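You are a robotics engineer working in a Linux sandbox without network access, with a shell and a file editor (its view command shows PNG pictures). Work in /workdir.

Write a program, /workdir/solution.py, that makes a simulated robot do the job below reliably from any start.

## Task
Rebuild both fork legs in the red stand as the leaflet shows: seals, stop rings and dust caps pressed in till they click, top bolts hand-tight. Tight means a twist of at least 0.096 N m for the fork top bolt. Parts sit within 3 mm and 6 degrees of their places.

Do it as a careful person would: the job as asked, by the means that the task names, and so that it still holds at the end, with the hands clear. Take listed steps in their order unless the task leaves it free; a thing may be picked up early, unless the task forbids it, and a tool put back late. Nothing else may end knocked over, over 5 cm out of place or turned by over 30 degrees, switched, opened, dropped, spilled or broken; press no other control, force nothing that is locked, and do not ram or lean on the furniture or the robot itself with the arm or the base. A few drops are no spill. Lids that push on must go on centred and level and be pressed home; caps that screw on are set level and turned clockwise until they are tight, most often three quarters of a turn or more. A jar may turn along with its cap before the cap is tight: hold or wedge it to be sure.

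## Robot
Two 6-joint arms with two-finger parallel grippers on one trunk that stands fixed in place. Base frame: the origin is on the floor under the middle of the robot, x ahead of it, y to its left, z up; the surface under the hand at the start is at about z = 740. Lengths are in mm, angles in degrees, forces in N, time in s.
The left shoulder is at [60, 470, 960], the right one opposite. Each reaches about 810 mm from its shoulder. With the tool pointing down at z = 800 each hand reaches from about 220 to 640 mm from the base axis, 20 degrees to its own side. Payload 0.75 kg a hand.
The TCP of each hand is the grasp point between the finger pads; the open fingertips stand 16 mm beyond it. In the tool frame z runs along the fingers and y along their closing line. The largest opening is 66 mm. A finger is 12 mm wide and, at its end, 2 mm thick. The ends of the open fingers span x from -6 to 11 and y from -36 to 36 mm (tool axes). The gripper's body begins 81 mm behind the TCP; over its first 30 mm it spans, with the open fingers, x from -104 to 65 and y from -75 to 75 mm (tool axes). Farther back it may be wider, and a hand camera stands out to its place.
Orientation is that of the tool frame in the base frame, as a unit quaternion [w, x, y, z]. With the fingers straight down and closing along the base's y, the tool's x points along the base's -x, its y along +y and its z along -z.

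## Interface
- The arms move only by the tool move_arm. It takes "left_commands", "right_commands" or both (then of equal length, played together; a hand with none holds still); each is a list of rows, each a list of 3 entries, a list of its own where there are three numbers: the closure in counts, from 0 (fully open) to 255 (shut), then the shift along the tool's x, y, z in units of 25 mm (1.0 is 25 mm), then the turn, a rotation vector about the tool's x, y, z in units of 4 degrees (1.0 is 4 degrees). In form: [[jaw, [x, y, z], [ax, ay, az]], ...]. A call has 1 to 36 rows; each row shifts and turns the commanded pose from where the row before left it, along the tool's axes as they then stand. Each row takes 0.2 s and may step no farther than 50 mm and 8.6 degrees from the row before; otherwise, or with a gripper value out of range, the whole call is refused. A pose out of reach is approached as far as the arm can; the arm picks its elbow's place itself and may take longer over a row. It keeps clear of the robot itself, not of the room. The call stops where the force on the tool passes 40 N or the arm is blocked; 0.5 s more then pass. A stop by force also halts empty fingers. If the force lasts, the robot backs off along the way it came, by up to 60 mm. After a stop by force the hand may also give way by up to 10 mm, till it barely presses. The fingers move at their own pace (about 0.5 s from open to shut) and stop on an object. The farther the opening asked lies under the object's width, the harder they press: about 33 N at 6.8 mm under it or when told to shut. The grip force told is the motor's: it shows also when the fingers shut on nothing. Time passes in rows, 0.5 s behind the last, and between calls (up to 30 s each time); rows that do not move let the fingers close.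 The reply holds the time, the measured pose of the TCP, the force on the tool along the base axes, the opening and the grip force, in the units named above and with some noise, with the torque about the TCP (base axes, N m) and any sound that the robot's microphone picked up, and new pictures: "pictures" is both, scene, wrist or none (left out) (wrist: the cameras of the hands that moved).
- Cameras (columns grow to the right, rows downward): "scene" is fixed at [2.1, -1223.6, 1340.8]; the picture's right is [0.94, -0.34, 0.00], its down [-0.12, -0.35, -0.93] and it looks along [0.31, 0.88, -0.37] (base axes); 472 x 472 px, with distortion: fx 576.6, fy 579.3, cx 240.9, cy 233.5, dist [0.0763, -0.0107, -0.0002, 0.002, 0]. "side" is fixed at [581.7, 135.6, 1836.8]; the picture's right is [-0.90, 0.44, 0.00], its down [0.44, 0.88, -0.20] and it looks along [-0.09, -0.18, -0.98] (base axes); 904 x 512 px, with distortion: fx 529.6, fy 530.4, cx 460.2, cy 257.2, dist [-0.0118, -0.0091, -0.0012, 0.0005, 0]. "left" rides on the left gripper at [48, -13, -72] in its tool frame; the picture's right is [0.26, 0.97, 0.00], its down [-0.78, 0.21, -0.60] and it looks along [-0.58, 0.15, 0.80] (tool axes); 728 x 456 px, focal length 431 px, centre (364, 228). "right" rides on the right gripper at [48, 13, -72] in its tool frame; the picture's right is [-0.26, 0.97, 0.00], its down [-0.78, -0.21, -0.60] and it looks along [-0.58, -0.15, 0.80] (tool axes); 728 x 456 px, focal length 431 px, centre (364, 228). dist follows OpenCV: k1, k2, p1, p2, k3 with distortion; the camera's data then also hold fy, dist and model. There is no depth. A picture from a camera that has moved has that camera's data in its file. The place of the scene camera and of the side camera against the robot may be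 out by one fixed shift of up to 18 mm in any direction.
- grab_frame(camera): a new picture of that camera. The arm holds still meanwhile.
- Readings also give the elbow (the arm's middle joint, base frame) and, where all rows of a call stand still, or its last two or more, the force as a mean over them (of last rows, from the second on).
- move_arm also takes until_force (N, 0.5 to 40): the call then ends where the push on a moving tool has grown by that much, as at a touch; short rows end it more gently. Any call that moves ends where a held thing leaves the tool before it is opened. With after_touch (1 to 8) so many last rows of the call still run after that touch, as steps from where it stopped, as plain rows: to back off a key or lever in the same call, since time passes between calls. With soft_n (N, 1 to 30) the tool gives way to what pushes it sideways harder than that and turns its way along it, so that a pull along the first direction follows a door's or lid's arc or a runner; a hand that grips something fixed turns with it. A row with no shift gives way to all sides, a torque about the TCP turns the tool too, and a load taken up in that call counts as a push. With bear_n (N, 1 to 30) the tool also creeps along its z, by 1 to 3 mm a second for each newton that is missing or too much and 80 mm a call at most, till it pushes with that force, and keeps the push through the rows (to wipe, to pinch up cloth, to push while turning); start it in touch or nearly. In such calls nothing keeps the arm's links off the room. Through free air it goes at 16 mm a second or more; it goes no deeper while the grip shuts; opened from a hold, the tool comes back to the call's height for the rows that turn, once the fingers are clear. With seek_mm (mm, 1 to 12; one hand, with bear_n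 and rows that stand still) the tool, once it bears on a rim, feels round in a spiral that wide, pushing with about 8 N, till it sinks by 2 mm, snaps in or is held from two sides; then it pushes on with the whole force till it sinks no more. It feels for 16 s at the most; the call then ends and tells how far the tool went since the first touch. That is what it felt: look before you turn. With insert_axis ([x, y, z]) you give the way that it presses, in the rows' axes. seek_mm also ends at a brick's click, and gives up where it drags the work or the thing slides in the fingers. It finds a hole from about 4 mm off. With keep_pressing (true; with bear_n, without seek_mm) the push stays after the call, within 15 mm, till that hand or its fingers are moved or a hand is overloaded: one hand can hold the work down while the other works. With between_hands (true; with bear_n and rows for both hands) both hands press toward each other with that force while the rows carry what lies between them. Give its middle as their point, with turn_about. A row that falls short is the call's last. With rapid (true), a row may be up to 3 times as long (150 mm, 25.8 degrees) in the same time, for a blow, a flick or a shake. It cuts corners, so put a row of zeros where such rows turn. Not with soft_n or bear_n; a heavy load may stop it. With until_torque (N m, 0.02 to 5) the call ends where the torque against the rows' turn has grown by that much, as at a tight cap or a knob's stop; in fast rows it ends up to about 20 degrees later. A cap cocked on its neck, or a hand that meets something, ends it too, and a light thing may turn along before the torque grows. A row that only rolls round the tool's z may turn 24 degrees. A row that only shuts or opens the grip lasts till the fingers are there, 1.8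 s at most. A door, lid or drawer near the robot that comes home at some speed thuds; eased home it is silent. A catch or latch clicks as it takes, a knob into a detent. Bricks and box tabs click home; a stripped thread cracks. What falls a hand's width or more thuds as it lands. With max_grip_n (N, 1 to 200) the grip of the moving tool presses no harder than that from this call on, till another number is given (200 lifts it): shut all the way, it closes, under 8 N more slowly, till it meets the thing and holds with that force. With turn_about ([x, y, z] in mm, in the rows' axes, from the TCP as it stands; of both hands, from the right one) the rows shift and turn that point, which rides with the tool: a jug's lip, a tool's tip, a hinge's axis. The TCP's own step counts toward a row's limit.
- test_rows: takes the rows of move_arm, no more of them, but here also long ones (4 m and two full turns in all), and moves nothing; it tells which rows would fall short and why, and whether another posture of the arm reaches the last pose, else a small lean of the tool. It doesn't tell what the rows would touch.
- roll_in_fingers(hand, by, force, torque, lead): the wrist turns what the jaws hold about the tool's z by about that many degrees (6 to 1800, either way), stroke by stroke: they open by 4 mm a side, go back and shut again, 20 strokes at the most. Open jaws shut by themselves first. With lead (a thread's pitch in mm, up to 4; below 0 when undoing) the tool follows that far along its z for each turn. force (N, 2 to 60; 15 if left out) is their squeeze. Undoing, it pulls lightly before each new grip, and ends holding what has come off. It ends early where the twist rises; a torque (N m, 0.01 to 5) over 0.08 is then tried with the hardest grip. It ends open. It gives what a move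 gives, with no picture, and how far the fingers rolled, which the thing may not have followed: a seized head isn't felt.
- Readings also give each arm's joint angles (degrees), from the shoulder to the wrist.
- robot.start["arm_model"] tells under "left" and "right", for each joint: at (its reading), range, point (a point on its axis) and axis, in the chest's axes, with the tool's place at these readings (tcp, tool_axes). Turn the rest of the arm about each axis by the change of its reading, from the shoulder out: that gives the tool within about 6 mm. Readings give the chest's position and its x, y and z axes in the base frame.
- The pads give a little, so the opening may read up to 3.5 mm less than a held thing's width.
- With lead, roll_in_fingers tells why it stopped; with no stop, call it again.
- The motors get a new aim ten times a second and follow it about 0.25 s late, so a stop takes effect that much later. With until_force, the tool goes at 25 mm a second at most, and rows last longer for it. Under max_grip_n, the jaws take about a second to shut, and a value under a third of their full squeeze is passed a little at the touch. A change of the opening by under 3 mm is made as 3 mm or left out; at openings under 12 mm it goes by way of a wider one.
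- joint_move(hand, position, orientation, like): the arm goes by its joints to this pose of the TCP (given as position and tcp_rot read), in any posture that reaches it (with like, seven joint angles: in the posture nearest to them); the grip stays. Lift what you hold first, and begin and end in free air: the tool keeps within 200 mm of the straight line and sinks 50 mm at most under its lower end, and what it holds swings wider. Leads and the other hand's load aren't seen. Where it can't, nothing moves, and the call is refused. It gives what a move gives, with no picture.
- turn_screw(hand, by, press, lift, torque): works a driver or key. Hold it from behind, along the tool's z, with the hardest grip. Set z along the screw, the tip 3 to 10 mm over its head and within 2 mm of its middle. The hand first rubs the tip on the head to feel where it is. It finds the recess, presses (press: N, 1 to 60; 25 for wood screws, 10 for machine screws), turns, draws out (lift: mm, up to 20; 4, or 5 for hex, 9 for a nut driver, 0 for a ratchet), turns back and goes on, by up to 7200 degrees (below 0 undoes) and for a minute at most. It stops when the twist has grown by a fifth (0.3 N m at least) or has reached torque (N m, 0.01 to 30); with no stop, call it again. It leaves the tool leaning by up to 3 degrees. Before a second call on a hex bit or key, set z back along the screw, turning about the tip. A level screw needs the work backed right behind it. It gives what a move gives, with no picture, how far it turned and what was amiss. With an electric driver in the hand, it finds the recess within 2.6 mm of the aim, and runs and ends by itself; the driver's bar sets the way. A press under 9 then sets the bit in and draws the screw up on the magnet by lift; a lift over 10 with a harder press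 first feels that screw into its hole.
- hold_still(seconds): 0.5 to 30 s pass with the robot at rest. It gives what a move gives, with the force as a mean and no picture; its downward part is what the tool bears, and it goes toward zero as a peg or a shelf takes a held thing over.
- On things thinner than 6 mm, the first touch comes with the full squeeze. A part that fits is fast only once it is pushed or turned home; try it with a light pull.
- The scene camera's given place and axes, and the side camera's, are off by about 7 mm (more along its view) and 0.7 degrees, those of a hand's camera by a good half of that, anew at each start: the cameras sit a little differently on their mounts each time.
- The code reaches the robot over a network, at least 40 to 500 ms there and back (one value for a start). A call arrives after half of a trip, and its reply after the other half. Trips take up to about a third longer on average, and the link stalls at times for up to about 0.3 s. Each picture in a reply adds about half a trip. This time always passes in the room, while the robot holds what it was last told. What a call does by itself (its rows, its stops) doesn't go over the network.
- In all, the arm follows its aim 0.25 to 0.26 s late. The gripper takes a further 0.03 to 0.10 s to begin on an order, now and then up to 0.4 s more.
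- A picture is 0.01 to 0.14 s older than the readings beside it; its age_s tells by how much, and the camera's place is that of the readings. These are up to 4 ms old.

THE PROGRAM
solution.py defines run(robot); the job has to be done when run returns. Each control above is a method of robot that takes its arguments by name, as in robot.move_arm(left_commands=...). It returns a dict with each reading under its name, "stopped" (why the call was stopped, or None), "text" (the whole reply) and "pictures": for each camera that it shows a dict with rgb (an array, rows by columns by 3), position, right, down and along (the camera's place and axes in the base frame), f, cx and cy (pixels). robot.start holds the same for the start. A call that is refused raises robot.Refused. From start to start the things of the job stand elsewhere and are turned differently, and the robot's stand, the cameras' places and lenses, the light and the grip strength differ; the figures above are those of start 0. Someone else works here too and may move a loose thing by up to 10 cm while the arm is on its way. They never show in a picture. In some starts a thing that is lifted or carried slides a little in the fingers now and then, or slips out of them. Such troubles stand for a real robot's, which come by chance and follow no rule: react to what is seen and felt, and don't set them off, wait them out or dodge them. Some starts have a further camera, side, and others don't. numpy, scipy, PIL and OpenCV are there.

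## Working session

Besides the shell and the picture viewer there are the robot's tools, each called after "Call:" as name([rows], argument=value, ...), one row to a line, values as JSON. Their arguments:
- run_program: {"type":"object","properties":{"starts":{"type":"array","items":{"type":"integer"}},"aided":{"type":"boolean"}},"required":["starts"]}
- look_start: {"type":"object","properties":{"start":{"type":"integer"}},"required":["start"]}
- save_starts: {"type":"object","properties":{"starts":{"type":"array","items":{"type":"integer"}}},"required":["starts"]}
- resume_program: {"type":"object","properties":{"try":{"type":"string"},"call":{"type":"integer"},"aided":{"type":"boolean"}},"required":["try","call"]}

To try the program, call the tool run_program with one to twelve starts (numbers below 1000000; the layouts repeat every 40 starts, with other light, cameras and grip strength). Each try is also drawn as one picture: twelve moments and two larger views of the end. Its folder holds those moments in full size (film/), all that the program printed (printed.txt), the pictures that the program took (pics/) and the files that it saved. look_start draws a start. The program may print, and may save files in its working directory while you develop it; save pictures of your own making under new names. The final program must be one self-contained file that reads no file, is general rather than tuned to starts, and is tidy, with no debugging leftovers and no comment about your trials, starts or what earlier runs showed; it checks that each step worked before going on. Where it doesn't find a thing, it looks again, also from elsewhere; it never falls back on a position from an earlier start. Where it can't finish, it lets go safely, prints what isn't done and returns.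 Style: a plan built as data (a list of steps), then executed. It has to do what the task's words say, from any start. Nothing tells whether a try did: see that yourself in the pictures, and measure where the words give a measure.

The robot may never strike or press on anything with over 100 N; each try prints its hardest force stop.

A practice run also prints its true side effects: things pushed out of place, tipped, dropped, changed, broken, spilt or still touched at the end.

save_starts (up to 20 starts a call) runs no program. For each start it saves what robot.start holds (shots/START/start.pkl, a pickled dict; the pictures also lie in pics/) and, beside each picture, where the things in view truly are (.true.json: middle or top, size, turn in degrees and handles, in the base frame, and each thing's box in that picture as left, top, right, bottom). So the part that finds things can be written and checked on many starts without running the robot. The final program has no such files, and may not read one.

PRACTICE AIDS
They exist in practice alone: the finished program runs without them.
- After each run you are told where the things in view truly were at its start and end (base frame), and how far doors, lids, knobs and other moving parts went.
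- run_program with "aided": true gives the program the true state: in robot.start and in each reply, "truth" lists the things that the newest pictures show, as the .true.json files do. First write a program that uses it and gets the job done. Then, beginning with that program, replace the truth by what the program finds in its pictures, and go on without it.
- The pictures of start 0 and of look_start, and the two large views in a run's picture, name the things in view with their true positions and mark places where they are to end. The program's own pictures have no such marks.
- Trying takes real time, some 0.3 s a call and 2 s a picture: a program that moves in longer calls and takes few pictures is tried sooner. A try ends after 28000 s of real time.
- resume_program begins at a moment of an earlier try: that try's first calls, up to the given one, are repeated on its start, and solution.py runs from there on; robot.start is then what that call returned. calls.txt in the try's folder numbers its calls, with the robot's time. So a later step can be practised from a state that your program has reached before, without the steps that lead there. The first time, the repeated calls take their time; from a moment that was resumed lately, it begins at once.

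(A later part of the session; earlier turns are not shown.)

```bash
cd /workdir && cat src/65_grasps.py src/20_world.py; sed -n 1,140p src/30_arm.py
```

```text
# ---------------------------------------------------------------------------------------------------- choosing grasps

@dataclass(frozen=True)
class Handling:
    """How a kind of part is held. Heights are those of the lowest fingertip corner along the part's own axis.

    Very soft rubber is held at a gap, other parts with a force. A part that is held far off its middle swings by some
    degrees, and one that is held lightly may lean across the fingers.
    """
    width: float
    heights: tuple
    ahead: float
    tilt: float
    gap: float = 0.0
    force: float = 200.0
    either_end: bool = False
    swing: float = 0.0
    lean: float = 1.0


HANDLING = {
    "washer": Handling(36, (-2.5, -0.8), 1, 40, force=15, either_end=True),
    "seal": Handling(37, (0,), 2, 45, gap=32),
    "ring": Handling(36, (-2.5, -0.6), 1, 40, force=12, either_end=True),
    "driver": Handling(35.4, (-14,), 6, 55),
    "tube": Handling(26, (-8, -25, 15, 45), 6, 62, swing=9),
    "cap": Handling(45, (-8, -5.2), 5, 52, force=1, lean=4),
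    "damper": Handling(20.6, (39.5,), 3.5, 60),
    "spring": Handling(18, (8, -10, 40), 5.5, 60, either_end=True),
    "spacer": Handling(20, (0, 5), 2, 52, either_end=True),
    "bolt": Handling(22.4, (3,), 1, 55),
}
TILTS, ALL_TILTS = np.arange(34, 91, 4), np.arange(34, 147, 8)
THIN, SOFT = ("washer", "ring"), ("seal", "cap")
UPSIDE_DOWN = frame(np.zeros(3), about(0, 180))
LOWEST_CORNER = {0: np.array([8.49, 0, 15.84]), 180: np.array([-1.27, 0, 15.84])}
FINGERS = len(finger_balls(0))
HOVER, ENTRY = 35.0, 80.0


def grasp(tilt, roll, height, ahead):
    """The tool's pose in a part's frame, with its lowest fingertip corner at that height, a little past the axis."""
    axes = leaning(0, tilt, roll)
    return frame(np.array([ahead, 0, height]) - axes @ LOWEST_CORNER[roll], axes)


def turned_about(pose, angles):
    """A pose turned about its own z by each of the angles."""
    return pose @ frame(np.zeros(3), about(2, np.asarray(angles, float)))


def drawn_back(pose, distance):
    """A tool pose drawn back along its fingers and, with the camera on top, a little upward."""
    return shifted(pose, distance * unit(0.4 * Z * (pose[..., 2, :1] > -0.1) - pose[..., :3, 2]))


def posture_cost(q):
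    """Postures near a joint's end, with the elbow stretched or the wrist straight, are less exact."""
    room = joint_room(q)
    return np.where(room < 0, np.inf, 0.25 * np.maximum(12 - room, 0) + (np.maximum(75 - q[..., 2], 0) / 18) ** 2
                    + (np.maximum(32 - q[..., 4], 0) / 10) ** 2)


def crowding_cost(clear, fingers, body):
    """Grows as the fingers and the rest of the arm come near to things, and is infinite under the given least room."""
    near, rest = clear[:, :FINGERS].min(1) - fingers, clear[:, FINGERS:].min(1) - body
    return np.where((near < 0) | (rest < 0), np.inf, np.maximum(3 - near, 0) ** 2 / 3 + np.maximum(10 - rest, 0) ** 2 / 30)


def pose_costs(arm, stages, gap, skip=(), fingers=1.0, body=3.0, given=0.0):
    """The cost of each of many ways, each given as a few tool poses that the arm has to pass."""
    joints = [arm.joints_for(poses) for poses in stages]
    cost = given + posture_cost(joints[0]) + arm.dislike(joints[0])
    for q in joints[1:]:
        cost = np.where((joint_room(q) < -2) | (np.abs(q - joints[0]).max(-1) > 60), np.inf, cost)
    cost = cost + (np.maximum(STRETCHED_OUT + 4 - np.min(joints, 0)[..., 2], 0) / 4.5) ** 2
    crowding = np.zeros(cost.shape)
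    for q in joints:
        open_ways = np.isfinite(cost + crowding)
        if open_ways.any():
            centres, radii = arm.balls(q[open_ways], gap, loaded=False)
            clear = arm.room.distance(centres, skip) - radii
            crowding[open_ways] = np.maximum(crowding[open_ways], crowding_cost(clear, fingers, body))
    return cost + crowding


def grasps_of(kind, tilts=TILTS, swung=False):
    """The ways to hold a kind of part, and how much each differs from the best way."""
    handling = HANDLING[kind]
    ways = list(itertools.product(tilts, (0, 180), handling.heights))
    camera_below = -1.0 if kind == "bolt" else 2.5
    return (np.array([grasp(tilt - swung * handling.swing * (height > 30), roll, height, handling.ahead)
                      for tilt, roll, height in ways]),
            np.array([((tilt - handling.tilt) / 14) ** 2 + camera_below * (roll == 0) + handling.heights.index(height)
                      for tilt, roll, height in ways]))


def release_gap(kind):
    return min(FULL_GAP, HANDLING[kind].width + 11)


def set_down_costs(arm, kind, grasps, pose):
    """What it costs, with each grasp, to hold a part at a pose, turned about its own axis as is best."""
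    poses = turned_about(pose, np.arange(0, 360, 6))[None] @ grasps[:, None]
    skip = [(hand, kind) for hand in HANDS if kind in THIN]
    return pose_costs(arm, [poses, shifted(poses, Z * 25)], release_gap(kind), skip).min(1)


@dataclass
class Wish:
    """The grasps that would do and what each costs later on. A skewed grasp takes a lying part as if it lay turned."""
    grasps: np.ndarray
    costs: np.ndarray
    skew: float = 0.0


@dataclass
class Pick:
    cost: float
    grasp: np.ndarray
    gap: float


def plan_pick(arm, part, wish):
    """The best way for an arm to take a part."""
    handling, best = HANDLING[part.kind], Pick(np.inf, None, 0.0)
    usable = np.isfinite(wish.costs)
    angles = np.arange(0, 360, 7.5)
    turns = turned_about(np.eye(4), angles)
    turn_cost = np.abs(angles % 60 - 30) / -12 + 2.5 if part.kind == "bolt" else np.zeros(len(angles))
    if handling.either_end:
        turns, turn_cost = np.vstack([turns, UPSIDE_DOWN @ turns]), np.tile(turn_cost, 2)
    poses = frame(part.place, about(2, wish.skew) @ part.pose[:3, :3]) @ turns[None] @ wish.grasps[usable, None]
    given = wish.costs[usable, None] + turn_cost + abs(wish.skew) + np.where(poses[..., 2, 2] > -0.2, np.inf, 0)
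    if abs(part.pose[2, 2]) < 0.5:
        given = given + (np.degrees(np.arcsin(np.abs(poses[..., 2, 1]))) / 20) ** 2
    skip = [part] + [(hand, part.kind) for hand in HANDS if part.kind in THIN]
    for extra, spare, fingers, body in ((0.0, 16, 1.0, 3.0), (2.0, 9, 1.0, 3.0), (25.0, 7, -1.0, 0.0)):
        if usable.any() and best.cost > given.min() + extra + 1:
            gap = min(FULL_GAP, handling.width + spare + abs(wish.skew) / 4)
            stages = [poses, shifted(poses, Z * 45)] + [drawn_back(poses, way) for way in (HOVER / 2, 1.3 * HOVER, ENTRY)]
            cost = pose_costs(arm, stages, gap, skip, -1.0 if part.kind in THIN else fingers, body, given + extra)
            if cost.min() < best.cost:
                best = Pick(cost.min(), inverse(part.pose) @ poses[np.unravel_index(cost.argmin(), cost.shape)], gap)
    return best
# ---------------------------------------------------------------------------------------------------- the kit

TABLE, TRAY, RIM, TUBE_TOP, TABLE_EDGE = 740.0, 749.0, 961.0, 1066.0, 244.0
TRAY_LOW, TRAY_HIGH = np.array([290.0, -380]), np.array([600.0, 380])
LEG = {hand: np.array([465.0, 60 * SIDE[hand], 0]) for hand in HANDS}
HOLDERS = {"washer": (327, 135, 763.6), "ring": (327, 270, 763.6), "damper": (394, 180, 761), "spring": (504, 200, 764),
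           "tube": (564, 225.5, 768)}
DRIVER_HOME = np.array([335.0, 0, 779])

# Boxes as (least x, most x, least y, most y, top); those of the second list stand on both sides of the stand.
BOXES = [(150, 1300, -1000, 1000, TABLE), (290, 600, -380, 380, TRAY), (400, 530, -100, 100, 761),
         (440, 490, -98, 98, 800), (420, 510, -78, 78, 915)]
PAIRED_BOXES = [(290, 600, 380, 390, 767), (382, 406, 139, 151, 758), (382, 406, 194, 206, 758), (490, 518, 154, 166, 760),
                (490, 518, 234, 246, 760), (547, 581, 129, 141, 763), (547, 581, 309, 321, 763)]
BOXES += PAIRED_BOXES + [(x0, x1, -y1, -y0, top) for x0, x1, y0, y1, top in PAIRED_BOXES]
# The leaflet leans back behind the right half of the tray: the least x that it may have up to each height.
LEAFLET_STEPS, LEAFLET_SPAN = ((622, 780), (640, 840), (667, 900), (695, 1015)), (-700, -45)


def floor_at(xy):
    return np.where(np.all((xy[..., :2] > TRAY_LOW) & (xy[..., :2] < TRAY_HIGH), -1), TRAY, TABLE)


def holder_pose(kind, hand):
    """Where the kit keeps a part: rings flat on their posts, rods level with their tops pointing outward."""
    return frame(np.multiply(HOLDERS[kind], [1, SIDE[hand], 1]), about(0, 0 if kind in ("washer", "ring") else -90 * SIDE[hand]))


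@dataclass(eq=False)
class Part:
    kind: str
    pose: np.ndarray

    @property
    def shape(self):
        return SHAPES[self.kind]

    @property
    def place(self):
        return self.pose[:3, 3]


class Room:
    """What the arms have to keep clear of: boxes, upright columns and the loose parts.

    homes are the poses at which parts are kept or were put down, as long as none has been lifted from there.
    """
    FAR = 110.0

    def __init__(self):
        self.parts = []
        self.homes = [Part("driver", frame(DRIVER_HOME))]
        self.homes += [Part(kind, holder_pose(kind, hand)) for kind in HOLDERS for hand in HANDS]
        self.columns = {(hand, "leg"): (LEG[hand], 24, RIM) for hand in HANDS}
        self.columns.update({(hand, kind): (holder_pose(kind, hand)[:3, 3], SHAPES[kind].radius - 1, 762)
                             for hand in HANDS for kind in ("washer", "ring")})
        self.setback = 0.0
        self.put_robot(np.zeros(3))

    def put_robot(self, origin):
        self.plinth = (origin[0] - 300, origin[0] + 187, origin[1] - 640, origin[1] + 640, 835)
        self.columns.update({(hand, "foot"): (origin + SHOULDER[hand], 110, 910) for hand in HANDS})

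    def add(self, part):
        """Notes a loose part. One that lies behind the tray shows that the leaflet stands farther back."""
        self.parts.append(part)
        if part.place[1] < LEAFLET_SPAN[1] + 50:
            self.setback = np.clip(part.place[0] + 15 - LEAFLET_STEPS[0][0], self.setback, 40)

    @property
    def boxes(self):
        return BOXES + [self.plinth] + [(x + self.setback, 900, *LEAFLET_SPAN, top) for x, top in LEAFLET_STEPS]

    def distance(self, points, skip=()):
        """Distance of each point from the nearest thing, up to FAR."""
        flat = points.reshape(-1, 3).astype(np.float32)
        order = np.argsort(flat[:, 2])
        x, y, z = flat[order].T.copy()
        nearest = np.full(len(z), self.FAR, np.float32)

        def meet(count, *gaps):
            outside = np.sqrt(sum(np.maximum(gap, 0) ** 2 for gap in gaps))
            nearest[:count] = np.minimum(nearest[:count], outside + np.minimum(np.maximum.reduce(gaps), 0))

        for x0, x1, y0, y1, top in self.boxes:
            n = np.searchsorted(z, top + self.FAR)
            meet(n, np.maximum(x0 - x[:n], x[:n] - x1), np.maximum(y0 - y[:n], y[:n] - y1), z[:n] - top)
        for name, (centre, radius, top) in self.columns.items():
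            n = np.searchsorted(z, top + self.FAR) * (name not in skip)
            meet(n, np.hypot(x[:n] - centre[0], y[:n] - centre[1]) - radius, z[:n] - top)
        for part in self.parts:
            n = np.searchsorted(z, part.place[2] + 30 + self.FAR) * (part not in skip)
            local = carry(inverse(part.pose), flat[order[:n]])
            meet(n, norm(local[:, :2]) - part.shape.radius, np.abs(local[:, 2]) - part.shape.top)
        result = np.empty_like(nearest)
        result[order] = nearest
        return result.reshape(points.shape[:-1])
# ---------------------------------------------------------------------------------------------------- moving an arm

USUAL_PLAY = np.array([0.16, 1.0, 0.25, 0.12, 0.17, 0.1])
USUAL_SAG = np.array([0, -0.45, -0.2, 0, -0.15, 0])
PLAY_LIMITS = np.array([[0.1, 0.9, 0.15, 0.07, 0.1, 0.06], [0.27, 1.2, 0.42, 0.2, 0.29, 0.17]])
# The lever on the shoulder for which these hold, and how its play and its sag grow with each further mm.
USUAL_LEVER, PLAY_GROWTH, SAG_GROWTH = 445.0, 0.0015, -0.003
STIFFNESS = np.array([0.75, 4.6, 4.0, 0.55, 0.9, 0.2])
TRAVEL_ROOM = 16.0
# Elbow angles under which friction may read as a push, and under which it does when shoulder and elbow turn against each other.
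STRETCHED, STRETCHED_OUT = 76.0, 50.0
UNSTRETCH = np.array([0, 0, 30.0, 0, 10, 0])
SWEEP = np.array([1, 1, 0.8, 0.4, 0.5, 0.3])
NO_LOAD = np.zeros((0, 4))


class Trouble(Exception):
    """A step went wrong; it is tried again from a fresh look."""


class Stopped(Trouble):
    """A move through free air was stopped."""


class NoWay(Trouble):
    """A posture cannot be reached through free air."""


def jaw_for(gap):
    return int(np.clip(round(255 * (1 - gap / FULL_GAP)), 0, 255))


def read_pose(reply, hand):
    w, x, y, z = reply[hand + "_tcp_rot"]
    return frame(np.array(reply[hand + "_position"]) - SHOULDER[hand], Rotation.from_quat([x, y, z, w]).as_matrix())


class Arm:
    """One arm. Joint angles q are as read; the true pose in the kit's frame follows from offsets and base.

    held is the part in its fingers, with the pose in the tool's frame, and lost is a part as it was when it left them
    unasked. claims are postures that the arm is about to take, and shunned ones have led to a trouble.
    """

    def __init__(self, robot, hand, room):
        self.robot, self.hand, self.room = robot, hand, room
        self.other = None
        self.base = SHOULDER[hand].copy()
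        self.offsets, self.mount, self.light = np.zeros(6), NOMINAL_MOUNT[hand], np.full(3, 0.53)
        self.sag, self.slack, self.heading = USUAL_SAG.copy(), USUAL_PLAY.copy(), np.zeros(6)
        self.jaw, self.clicks = 0, 0
        self.held, self.lost, self.claims, self.shunned = None, None, [], []
        self.random = np.random.default_rng(1)
        self.take_in(robot.start)
        self.command, self.aim = read_pose(robot.start, hand), self.q

    def take_in(self, reply):
        """Joins the coarse joint readings with the finer reading of the tool's place."""
        self.clicks += any(sound in reply.get("text", "") for sound in ("snap", "click"))
        self.gap, self.grip_force = reply[self.hand + "_finger_gap"], reply[self.hand + "_grasp_force"]
        self.force = np.array(reply[self.hand + "_contact_force"], float)
        q = np.array(reply[self.hand + "_joint angles"])[[0, 1, 3, 4, 5, 6]] * READING_SIGN[self.hand]
        told, model = read_pose(reply, self.hand), forward(q)[0]
        weight = np.array([0.6, 0.6, 0.6, 1, 1, 1])
        miss = np.r_[told[:3, 3] - model[:3, 3], turn_vector(told[:3, :3] @ model[:3, :3].T)]
        self.q = q + np.linalg.lstsq(np.vstack([jacobian(q) * weight[:, None], np.eye(6)]),
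                                     np.r_[miss * weight, np.zeros(6)], rcond=None)[0]

    def pose_at(self, q):
        return shifted(forward(q + self.offsets)[0], self.base)

    @property
    def pose(self):
        return self.pose_at(self.q)

    def joints_for(self, pose):
        return backward(shifted(pose, -self.base)) - self.offsets

    # -- keeping clear

    @property
    def load(self):
        if self.held is None:
            return NO_LOAD
        shape = self.held.shape
        points = np.vstack([circle(shape.radius, z, 8) for z in np.linspace(shape.bottom, shape.top, 2 + int(shape.length / 14))])
        return np.c_[carry(self.held.pose, points), np.zeros(len(points))]

    def balls(self, q, gap=None, loaded=True):
        """Centres and radii of balls that cover fingers, load, hand and arm, for rows of joint angles."""
        pose, elbow, wrist = forward(np.atleast_2d(q) + self.offsets)
        hand = np.vstack([finger_balls(self.gap if gap is None else gap), self.load if loaded else NO_LOAD, BODY_BALLS])
        share = np.linspace(0, 1, 7)[None, :, None]
        links = np.concatenate([elbow[:, None] + share * (wrist - elbow)[:, None], share[:, 2:] * elbow[:, None]], 1)
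        return (np.concatenate([carry(pose, hand[:, :3]), links], 1) + self.base,
                np.r_[hand[:, 3], np.full(7, 38.0), np.full(5, 50.0)])

    def apart(self, q, their_q):
        """For rows of joint angles, the room between this arm and the other one in any of its given postures."""
        def thinned(arm, rows):
            centres, radii = arm.balls(rows)
            used = (radii > 5) | (np.arange(len(radii)) % 5 == 0)
            return centres[:, used], radii[used]

        (centres, radii), (theirs, their_radii) = thinned(self, q), thinned(self.other, their_q)
        between = cdist(centres.reshape(-1, 3), theirs.reshape(-1, 3)) - np.tile(their_radii, len(theirs))
        return (between.min(1).reshape(centres.shape[:2]) - radii).min(1)

    def clearance(self, q):
        """For rows of joint angles, the room that the arm has. The hand keeps off the upper arm and the waist's axis."""
        q = np.atleast_2d(q)
        (centres, radii), (_, elbow, wrist) = self.balls(q), forward(q)
        hand, upper = centres[:, :-12] - self.base, unit(elbow)[:, None]
        beside = norm(hand - upper * np.clip((hand * upper).sum(-1, keepdims=True), 0, 300)) - radii[:-12]
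        ahead = (wrist * about(2, q[:, 0])[:, :, 0]).sum(1)
        return np.minimum.reduce([(self.room.distance(centres) - radii).min(1), beside.min(1) - 55, ahead - 100,
                                  self.apart(q, np.array([self.other.q] + self.other.claims)) - 10])

    def dislike(self, q):
        """A cost for postures near those that have led to a trouble."""
        return sum(6.0 * (np.abs(q - bad).max(-1) < 20) for bad in self.shunned)

    def advance(self, a, b, need):
        """How far the straight way from a to b is free."""
        path = np.linspace(a, b, int(np.abs(b - a) @ SWEEP / 1.6) + 3)
        for first in range(1, len(path), 16):
            piece = path[first:first + 16]
            free = self.clearance(piece) >= need(piece)
            if not free.all():
                return path[max(first + free.argmin() - 3, 0)]
        return b

    def route(self, goal):
        """Joint waypoints to the goal: straight, by way of a lift, or by two random trees that grow toward each other."""
        start, ends = self.q, np.array([self.q, goal])
        at_ends = self.clearance(ends)
        if at_ends[1] < -4:
            raise NoWay("the goal of the %s arm is not free" % self.hand)

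        def need(q):
```

```bash
cd /workdir && W=200 tools/st.sh 061_start203 8 'take|PRINT|travel|!!|set_down|make_handy|refit|glide' | head -60; sed -n 140,460p src/30_arm.py
```

```text
552  > make_handy left bolt@[633.8,-24.3,753.5]^[55.2,3.3,-15]
552  < make_handy -> bolt@[633.8,-24.3,753.5]^[55.2,3.3,-15]
552  > take left bolt@[633.8,-24.3,753.5]^[55.2,3.3,-15]
553  travel right gap 66/0.1 F [-4,-3,-6] miss [-1.1,-0.2,0.2,1.2,-0.1,-1]
553  < take -> False
553  PRINT left leg,top bolt hand-tight: the left hand finds no way to take the bolt
554  travel left gap 66/0.1 F [-4,2,-7] miss [1.2,-0.1,0.5,-1.5,-0.4,1]
555  travel right gap 66/0.1 F [13,5,1] miss [0.4,0.2,-0.4,-0.6,-0.2,0.7]
556  > make_handy left bolt@[633.9,-23.3,752.7]^[55,3.1,-15.7]
556  < make_handy -> bolt@[633.9,-23.3,752.7]^[55,3.1,-15.7]
556  > take left bolt@[633.9,-23.3,752.7]^[55,3.1,-15.7]
557  travel right gap 66/0 F [6,1,5] miss [0.1,0.6,-0.3,0.3,0.1,0]
557  < take -> False
557  PRINT left leg,top bolt hand-tight: the left hand finds no way to take the bolt
558  travel right gap 66/0 F [-2,1,0] miss [0.1,-0.4,0.3,-0.3,0.3,-0.2]
559  > make_handy left bolt@[634.3,-23.1,752.2]^[55.3,3.4,-14.8]
559  < make_handy -> bolt@[634.3,-23.1,752.2]^[55.3,3.4,-14.8]
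559  > take left bolt@[634.3,-23.1,752.2]^[55.3,3.4,-14.8]
560  travel right gap 66/0.1 F [6,0,7] miss [-0.6,0.2,-0.4,0.7,0.3,-0.5]
560  < take -> False
560  PRINT left leg,top bolt hand-tight: the left hand finds no way to take the bolt
561  travel right gap 66/0 F [-5,-2,-1] miss [0.2,-0,-0,-0.3,-0.1,-0]
562  > make_handy left bolt@[634,-23.2,751.8]^[55.2,3.5,-15.1]
562  < make_handy -> bolt@[634,-23.2,751.8]^[55.2,3.5,-15.1]
562  > take left bolt@[634,-23.2,751.8]^[55.2,3.5,-15.1]
563  travel right gap 66/0 F [6,-2,9] miss [-0.3,0.1,-0.2,0.4,-0,-0.2]
563  < take -> False
563  PRINT left leg,top bolt hand-tight: the left hand finds no way to take the bolt
564  travel right gap 66/0 F [0,1,1] miss [0.3,-0,-0.2,-0.3,0,-0]
565  > take_stock
566  travel right gap 66/0.1 F [7,-2,9] miss [0.1,0,-0.1,-0.2,0.3,0.5]
567  travel left gap 66/0.1 F [-4,3,-4] miss [-0.3,0.3,-0.5,0.4,0.3,-0.3]
569  travel left gap 66/0.1 F [-1,0,-1] miss [-0.2,0.2,-0.4,0.3,0.2,-0.4]
571  travel left gap 66/0 F [12,-7,3] miss [0.1,-0.1,0.1,-0.3,-0.3,-0.1]
574  travel left gap 66/0 F [3,-7,3] miss [-0.2,0,-0,0.4,0.1,-0.2]
577  travel left gap 66/0 F [1,-1,-4] miss [0.1,0.5,-0,-0.1,0.1,-0]
579  travel left gap 66/0.1 F [14,-5,4] miss [0.2,-0.2,0.1,-0.5,-0.2,0.4]
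582  travel left gap 66/0.1 F [-3,13,-7] miss [-0.1,-0.1,0.4,0.7,0.1,-0.2]
584  travel left gap 66/0 F [8,0,2] miss [-0,0.3,-0.1,-0.5,-0.3,0.4]
586  travel left gap 66/0 F [-8,10,-8] miss [-0,-0.3,0.1,0.2,0.3,-0.2]
589  travel left gap 66/0 F [0,-1,0] miss [0.2,0.1,0.1,-0.6,0,0.4]
591  travel left gap 66/0 F [6,-2,-3] miss [-0,-0,-0.2,0.5,0,-0.2]
593  travel left gap 66/0.1 F [1,1,-4] miss [-0.4,0.1,-0.1,0.4,0.6,-0.4]
595  travel left gap 66/0 F [-4,2,-1] miss [0.2,-0.2,0.5,-0.2,0.2,0.2]
597  travel left gap 66/0 F [-2,0,2] miss [0.2,0.2,-0.3,0.8,-0.2,-0.4]
599  travel left gap 66/0 F [0,0,-2] miss [0.6,-0.5,0.9,-0.7,-0.2,0.4]
600  travel right gap 66/0 F [-6,-4,-6] miss [0.1,0.3,0,-0.2,-0.1,0.1]
602  travel right gap 66/0 F [0,2,-1] miss [0.3,0.4,-0,-0.1,0.1,0.1]
604  travel right gap 66/0 F [-4,-4,-2] miss [-0.1,-0.2,0.1,0.4,-0,0]
606  travel right gap 66/0 F [-2,-4,-4] miss [0.2,-0.1,0.2,-0.4,-0.1,0.2]
610  travel right gap 66/0.1 F [9,6,2] miss [0.1,0,-0.2,-0.1,0.1,-0.1]
612  travel right gap 66/0.1 F [6,7,3] miss [-0.2,0,-0.1,0.1,-0.1,0.1]
614  travel right gap 66/0 F [1,2,0] miss [0.2,0.1,0.3,-0.8,-0.2,0.5]
616  travel right gap 66/0 F [12,5,1] miss [0.1,0,0,0.9,-0,-0.7]
618  travel right gap 66/0.1 F [1,-1,-1] miss [-0.4,0.4,0.3,0.3,-0.2,-0.3]
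620  travel right gap 66/0 F [4,2,0] miss [0.2,0.2,-0.3,-0.1,0.1,0.1]
622  travel right gap 66/0 F [-6,-6,-7] miss [0.2,0.4,-0.3,-0.2,0.4,-0.1]
625  travel right gap 66/0 F [-2,-2,0] miss [-0.3,-0.1,0.1,-0.6,-0.2,0.6]
627  travel right gap 66/0 F [6,3,-4] miss [0.1,0.5,-0.3,0.3,-0,-0.7]
628  refit (v231 v236 v233) washer -> (washer@[326.9,-134.9,764.1]^[-0.3,0.4] 0.83) TRUE [327,-135,764] tilt 0
        def need(q):
            return np.minimum(TRAVEL_ROOM, (at_ends - 2 + 0.5 * np.abs(q[:, None] - ends) @ SWEEP).min(1))

        def grow(tree, q, origin=None):
            if origin is None:
                origin = int(np.argmin([np.abs(node - q) @ SWEEP for node, _ in tree]))
            reached = self.advance(tree[origin][0], q, need)
            if reached is q or np.abs(reached - tree[origin][0]) @ SWEEP > 3:
                tree.append((reached, origin))
            return reached is q

        def joined_at(i, j):
            return self.shortened(self.branch(trees[0], i)[::-1] + self.branch(trees[1], j), need)

        trees = [[(end, None)] for end in (start, goal)]
        if self.advance(start, goal, need) is goal:
            return [goal]
        for tree in trees:
            for up, back in ((40, 0), (100, 20), (180, 50), (260, 90), (330, 130)):
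                pose = self.pose_at(tree[0][0])
                q = self.joints_for(shifted(pose, Z * up - back * unit((pose[:3, 3] - self.base) * [1, 1, 0])))
                if joint_room(q) < 0 or not grow(tree, q, len(tree) - 1):
                    break
        for i, j in sorted(itertools.product(range(len(trees[0])), range(len(trees[1]))), key=sum)[1:]:
            if self.advance(trees[0][i][0], trees[1][j][0], need) is trees[1][j][0]:
                return joined_at(i, j)
        for attempt in range(500):
            tree, other = trees[attempt % 2], trees[1 - attempt % 2]
            near = start + (goal - start) * self.random.uniform(0, 1, 6) if attempt % 4 < 2 else tree[0][0]
            count = len(tree)
            grow(tree, np.clip(near + self.random.normal(0, 25, 6) - [0, 10, 0, 0, 0, 0], JOINT_LOW + UNSTRETCH, JOINT_HIGH))
            if len(tree) > count and grow(other, tree[-1][0]):
                return joined_at(len(trees[0]) - 1, len(trees[1]) - 1)
        raise NoWay("no free way for the %s arm" % self.hand)

    @staticmethod
    def branch(tree, index):
        nodes = []
        while index is not None:
            node, index = tree[index]
            nodes.append(node)
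        return nodes

    def shortened(self, nodes, need):
        path, i = [], 0
        while i < len(nodes) - 1:
            i = next(j for j in range(len(nodes) - 1, i, -1)
                     if j == i + 1 or self.advance(nodes[i], nodes[j], need) is nodes[j])
            path.append(nodes[i])
        return path

    # -- commands

    def send(self, **arguments):
        try:
            reply = self.robot.move_arm(**arguments)
        except self.robot.Refused as refusal:
            raise Trouble("a move was refused: %s" % refusal)
        self.take_in(reply)
        self.other.take_in(reply)
        return reply

    def play(self, aims, **options):
        """Sends joint aims as rows and keeps track of the commanded pose. Gives the reason of a stop, if any.

        The robot takes shifts to a tenth of a mm and turns to a hundredth of a degree, so the rows are rounded likewise.
        """
        rows, poses, pose = [], [], self.command
        for goal in forward(np.array(aims))[0]:
            way = inverse(pose) @ goal
            for left in range(int(max(norm(way[:3, 3]) / 49, norm(turn_vector(way[:3, :3])) / 8.5)) + 1, 0, -1):
                way = inverse(pose) @ goal
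                step, spin = np.round(way[:3, 3] / left, 1), np.round(turn_vector(way[:3, :3]) / left, 2)
                rows.append([int(self.jaw), (step / 25).tolist(), (spin / 4).tolist()])
                pose = pose @ frame(step, turn(spin))
                poses.append(pose)
        self.aim = aims[-1]
        for first in range(0, len(rows), 36):
            reply = self.send(**{self.hand + "_commands": rows[first:first + 36]}, **options)
            self.command = poses[first:first + 36][-1]
            if reply["stopped"]:
                self.command, self.aim = read_pose(reply, self.hand), self.q
                return reply["stopped"]
            if self.hand + " hand out of reach" in reply["text"] and norm(self.command[:3, 3] - forward(self.q)[0][:3, 3]) > 25:
                self.shunned.append(aims[-1])
                self.resume()
                return "kept from its way"
        return None

    def resume(self):
        """Takes the pose in which the arm has come to rest for the commanded one."""
        self.sag = USUAL_SAG.copy()
        self.aim = self.q + self.sag + SAG_GROWTH * self.strain(self.q)
        self.command = forward(self.aim)[0]

    def lose(self):
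        self.lost, self.held = Part(self.held.kind, self.pose @ self.held.pose), None
        raise Trouble("the %s is no longer in the %s hand" % (self.lost.kind, self.hand))

    def feels_held(self):
        """Whether opening and grip force fit the part that the hand is thought to hold."""
        shape = self.held.shape
        widest = np.hypot(2 * shape.radius, shape.length * (shape.length < 30))
        return 1.2 * shape.radius < self.gap < widest + 3 and (self.jaw == 255 or self.grip_force > 0.45)

    def strain(self, q):
        """For rows of joint angles, by how much the lever on each joint is longer than usual, as far as that counts."""
        pose, _, wrist = forward(q)
        lever = 0.6 * norm(wrist[..., :2]) + 0.4 * norm(pose[..., :2, 3]) + 90 * bool(self.held and self.held.kind == "tube")
        return np.multiply.outer(lever - USUAL_LEVER, [0, 1, 0, 0, 0, 0])

    def follow(self, path, touching=False, **options):
        """Leads the joints along a path. The aim of each that moves runs ahead by the slack that friction leaves, and by the sag.

        In free air both are learnt from what falls short, and a stop is a trouble. In touch a stop is told instead.
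        """
        start, strain = self.q, self.strain(path)
        moves = np.diff(np.vstack([start, path]), axis=0)
        ways = np.sign(moves) * (np.abs(moves) * len(path) > 0.02)
        lead = np.where(ways.any(0), self.sag + SAG_GROWTH * strain, self.aim - start)
        aims = list(path + lead + ways * (self.slack + PLAY_GROWTH * strain))
        aims[-1] += 0.4 * self.slack * [0, ways[-1, 1] == 0, 0, 0, 0, 0]
        stopped = self.play([(self.aim + aims[0]) / 2] + aims + [aims[-1]] * 2 + [path[-1] + lead[-1]], **options)
        if stopped and "left the tool" in stopped and self.held:
            self.play([self.aim] * 3)
            if not self.feels_held():
                self.lose()
        way = ways[-1]
        short = (path[-1] - self.q) * np.abs(way)
        short += 0.04 * way * ((self.q - start) * way < 0.015)
        if not touching:
            if stopped:
                raise Stopped("the %s arm was %s" % (self.hand, stopped))
            reverse = (way * self.heading < 0) & (np.abs(path[-1] - start) < 2)
            self.slack = np.clip(self.slack + 0.2 * short * way * reverse, *PLAY_LIMITS)
            self.sag = self.sag + np.clip(np.where(reverse, 0.3, 0.5) * short, -0.7, 0.7)
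        self.heading = np.where(way == 0, self.heading, way)
        return stopped

    def paced(self, waypoints, haste):
        """A path through waypoints that starts and ends gently and slows down where the elbow is stretched."""
        path = [self.q]
        for waypoint in waypoints:
            start, shares = path[-1], np.linspace(0, 1, 30)
            q = start + np.outer(shares, waypoint - start)
            poses = forward(q)[0]
            rows = np.maximum(norm(np.diff(poses[:, :3, 3], axis=0)) / 42,
                              norm(turn_vector(np.swapaxes(poses[:-1, :3, :3], 1, 2) @ poses[1:, :3, :3])) / 8.0)
            clock = np.r_[0, np.cumsum(rows / (haste * np.clip((q[1:, 2] - 38) / 42, 0.2, 1)) + 1e-6)]
            ticks = np.linspace(0, clock[-1], int(clock[-1]) + 3)[1:]
            path += list(start + np.outer(np.interp(ticks, clock, shares), waypoint - start))
        return np.array([path[0] + 0.3 * (path[1] - path[0])] + path[1:-1]
                        + [path[-1] + share * (path[-2] - path[-1]) for share in (0.4, 0.1, 0)])

    def unstretch(self, goal):
        """Begins a way that bends a stretched arm with the shoulder alone and then the elbow alone, if there is room."""
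        for lift in (12, 7) * int(self.q[2] < min(STRETCHED_OUT, goal[2] - 12)):
            raised = self.q - [0, lift, 0, 0, 0, 0]
            bent = raised + [0, 0, lift + 2, 0, 0, 0]
            ways = np.vstack([np.linspace(self.q, raised, 8), np.linspace(raised, bent, 8)])
            room = self.clearance(ways)
            if room.min() > min(room[0] - 1, TRAVEL_ROOM):
                self.follow(self.paced([raised - [0, 0, 0.3, 0, 0, 0]], 1.0))
                self.follow(self.paced([bent + [0, 0.3, 0, 0, 0, 0]], 1.0))
                return

    def travel(self, goal):
        """Goes to joint angles through free air. A stretched arm may read its own friction as a push, and goes on slower.

        Sag beyond the usual is put down in part to an error in the reckoning of the commanded pose.
        """
        drift = 0.6 * (self.sag - USUAL_SAG)
        self.command = forward(self.aim - drift)[0] @ inverse(forward(self.aim)[0]) @ self.command
        self.aim, self.sag = self.aim - drift, self.sag - drift
        for haste in (1.0, 0.5, 0.4, 0.3, 0.3, 0.3, 0.3, 0.3):
            try:
                self.unstretch(goal)
                self.follow(self.paced(self.route(goal), haste))
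                if haste < 1 or np.abs(self.q - goal).max() < 2.5:
                    return
                self.resume()
            except Stopped as stop:
                if self.q[2] > STRETCHED or "force" not in str(stop):
                    raise
        raise Trouble("the %s arm does not get on" % self.hand)

    def travel_to_any(self, goals):
        """Goes to the first of some postures to which there is a way. Tells whether there was one."""
        for goal in goals:
            try:
                self.travel(goal)
                return True
            except NoWay:
                self.shunned.append(goal)
        return False

    def glide(self, goal, pace=8.0, **options):
        """Goes straight to a pose, at so many mm a row."""
        start = self.pose
        count = int(max(norm(goal[:3, 3] - start[:3, 3]) / pace,
                        norm(turn_vector(start[:3, :3].T @ goal[:3, :3])) / 5)) + 1
        shares = np.r_[np.arange(1, count), count - 0.3, count] / count
        path = self.joints_for(np.array([blend(start, goal, share) for share in shares]))
        if np.abs(np.diff(np.vstack([self.q, path]), axis=0)).max() > 25 or path[:, 2].min() < 14:
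            raise NoWay("the %s arm cannot go straight to its goal" % self.hand)
        return self.follow(path, **options)

    def rise(self, height, pace=8.0, guided=False):
        """Lifts the tool straight up or else by the shoulder alone, as a stretched arm does unless its load is in a guide."""
        goal, tcp, stopped = shifted(self.pose, Z * height), np.zeros(3), "too stretched"
        if self.q[2] > STRETCHED_OUT or guided:
            with contextlib.suppress(NoWay):
                stopped = self.glide(goal, pace, touching=True)
                if stopped and self.q[2] > STRETCHED:
                    raise Stopped("the %s arm was %s" % (self.hand, stopped))
        if stopped:
            raised = self.dipped(self.q, tcp, self.above(goal, tcp)) - [0, 0, 0.3, 0, 0, 0]
            stopped = self.follow(np.linspace(self.q, raised, int(height / pace) + 3)[1:], touching=True)
        if self.held and not guided and self.q[1] > 55 and -self.above(goal, tcp) > max(0.65 * height, 25):
            self.fold_in()
        elif stopped:
            raise Stopped("the %s arm was %s" % (self.hand, stopped))

    def fold_in(self):
        """Lifts a load that is too far out for the shoulder by the elbow, and shortens its lever by the wrist."""
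        self.follow(np.linspace(self.q, self.q - [0, 0, np.clip(self.q[2] - 31, 2, 7), 0, 0, 0], 8)[1:], touching=True)
        turns = self.random.uniform(-60, 60, (600, 6)) * [0, 0, 0, 1, 1, 1]
        turns = turns[joint_room(self.q * [1, 0, 1, 1, 1, 1] + turns) > 0]
        poses, outward = forward(self.q + turns)[0], about(2, self.q[0])[:, 0]
        lever = (poses + poses @ self.held.pose)[:, :3, 3] @ outward
        for goal in self.q + turns[np.argsort(lever + norm(turns))]:
            if self.advance(self.q, goal, lambda q: 12) is goal:
                self.follow(self.paced([goal], 2.0))
                return

    def above(self, goal, point):
        return carry(self.pose, point)[2] - carry(goal, point)[2]

    def miss(self, goal, point, after_dip=False):
        """The shift of a point of the tool and the turn that lead to a goal pose, now or after a dip to its height."""
        pose = self.pose_at(self.dipped(self.q, point, self.above(goal, point) * after_dip))
        return np.r_[carry(goal, point) - carry(pose, point), turn_vector(goal[:3, :3] @ pose[:3, :3].T)]

    def settle(self, goal, point, within, lean, tries, height=1.0, hover=None):
        """Nudges as few joints as will do till a point of the tool is where the goal pose has it, or something is in the way.

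        With hover, a range of heights, the point stays that far over the goal, where a dip will lead it there.
        """
        sag, weight = self.sag, 1 / np.array([within, within, height, lean, lean, lean])
        for left in range(tries, -1, -1):
            miss, above = self.miss(goal, point, bool(hover)), self.above(goal, point)
            astray = above - np.mean(hover) if hover and not hover[0] < above < hover[1] else 0.0
            if norm(miss[:2]) < within and abs(miss[2]) < height and norm(miss[3:]) < lean and not astray:
                return True
            if np.abs(self.sag - sag).max() > 1.1:
                self.sag = sag
                self.play([self.q + sag + SAG_GROWTH * self.strain(self.q)])
                return False
            moves = jacobian(self.q + self.offsets)
            moves[:3] += np.cross(np.radians(moves[3:].T), self.pose[:3, :3] @ point).T
            effort, rise = 0.04 * norm(moves.T * weight), moves[2]
            if hover:
                moves = moves - np.outer(moves[:, 1], rise / rise[1])
            best = (np.inf, None)
            for used in itertools.product((0, 1), repeat=6):
                m = moves * weight[:, None] * used
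                change = np.linalg.solve(m.T @ m + np.eye(6), m.T @ (miss * weight))
                cost = ((m @ change - miss * weight) ** 2).sum() + change @ change + effort ** 2 @ used
                best = min(best, (cost, change), key=lambda choice: choice[0])
            q, above = self.q + best[1], above + rise @ best[1]
            if hover and not hover[0] < above < hover[1]:
                q = self.dipped(q, point, above - np.mean(hover))
            if left:
                self.follow(q[None])
        return False

    def clear_off(self, distance=45.0):
        """Leaves what the empty fingers are at, by the freest of a few straight ways."""
        pose = self.pose
        back = -unit(pose[:3, 2] * [1, 1, 0])
        ways = unit([back + 0.15 * Z, 0.4 * Z - pose[:3, 2], Z])
        paths = [self.joints_for(shifted(np.tile(pose, (7, 1, 1)), np.outer(np.linspace(0, distance, 7), way))) for way in ways]
        room = [np.minimum(self.clearance(path), 12).sum() + 10 * min(joint_room(path).min(), 0)
                - 10 * max(np.abs(np.diff(path, axis=0)).max() - 15, 0) for path in paths]
        self.follow(np.clip(paths[np.argmax(room)][1:], JOINT_LOW - 4, JOINT_HIGH + 4), touching=True)

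    def dipped(self, q, point, depth):
        """Joint angles with the shoulder alone turned so far that a point of the tool sinks by a depth."""
        reach = norm((carry(self.pose_at(q), point) - self.base)[:2])
        return q + [0, np.degrees(depth / reach), 0, 0, 0, 0]

    def dip(self, point, depth):
        """Lowers a point of the tool by the shoulder alone: friction holds the other joints exactly as they are."""
        return self.follow(np.linspace(self.q, self.dipped(self.q, point, depth), int(abs(depth) / 2) + 3)[1:], touching=True)

    def give(self, point, force):
        """How far the joints give way to a force that the tool exerts at a point."""
        lever = self.pose[:3, :3] @ point
        moves = jacobian(self.q + self.offsets)
        return (np.degrees(moves[:3].T @ force) + moves[3:].T @ np.cross(lever, force)) / 1000 / STIFFNESS

    def push(self, point, forces):
        """Pushes straight down at a point of the tool with one force after the other, till something clicks.

        Gives the reason of a stop, if any.
        """
        aim, clicks, trim, last = self.aim, self.clicks, np.zeros(3), 0.0
        for force in forces:
            pressing = aim + self.give(point, -Z * force - trim)
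            stopped = self.play(list(np.linspace(self.aim, pressing, int(min(force - last, 6) / 1.5) + 2)[1:]) + [pressing])
            if stopped:
                return stopped
            if self.clicks > clicks:
                break
            trim, last = trim + 0.6 * np.clip(Z * force - self.force, -7, 7), force
        return self.play(list(np.linspace(self.aim, aim, int(last / 8) + 3)[1:]) + [aim])

    def set_gap(self, gap, rows=1, **options):
        self.jaw = jaw_for(gap)
        if self.play([self.aim] * rows, **options):
            self.play([self.aim] * rows, **options)
```

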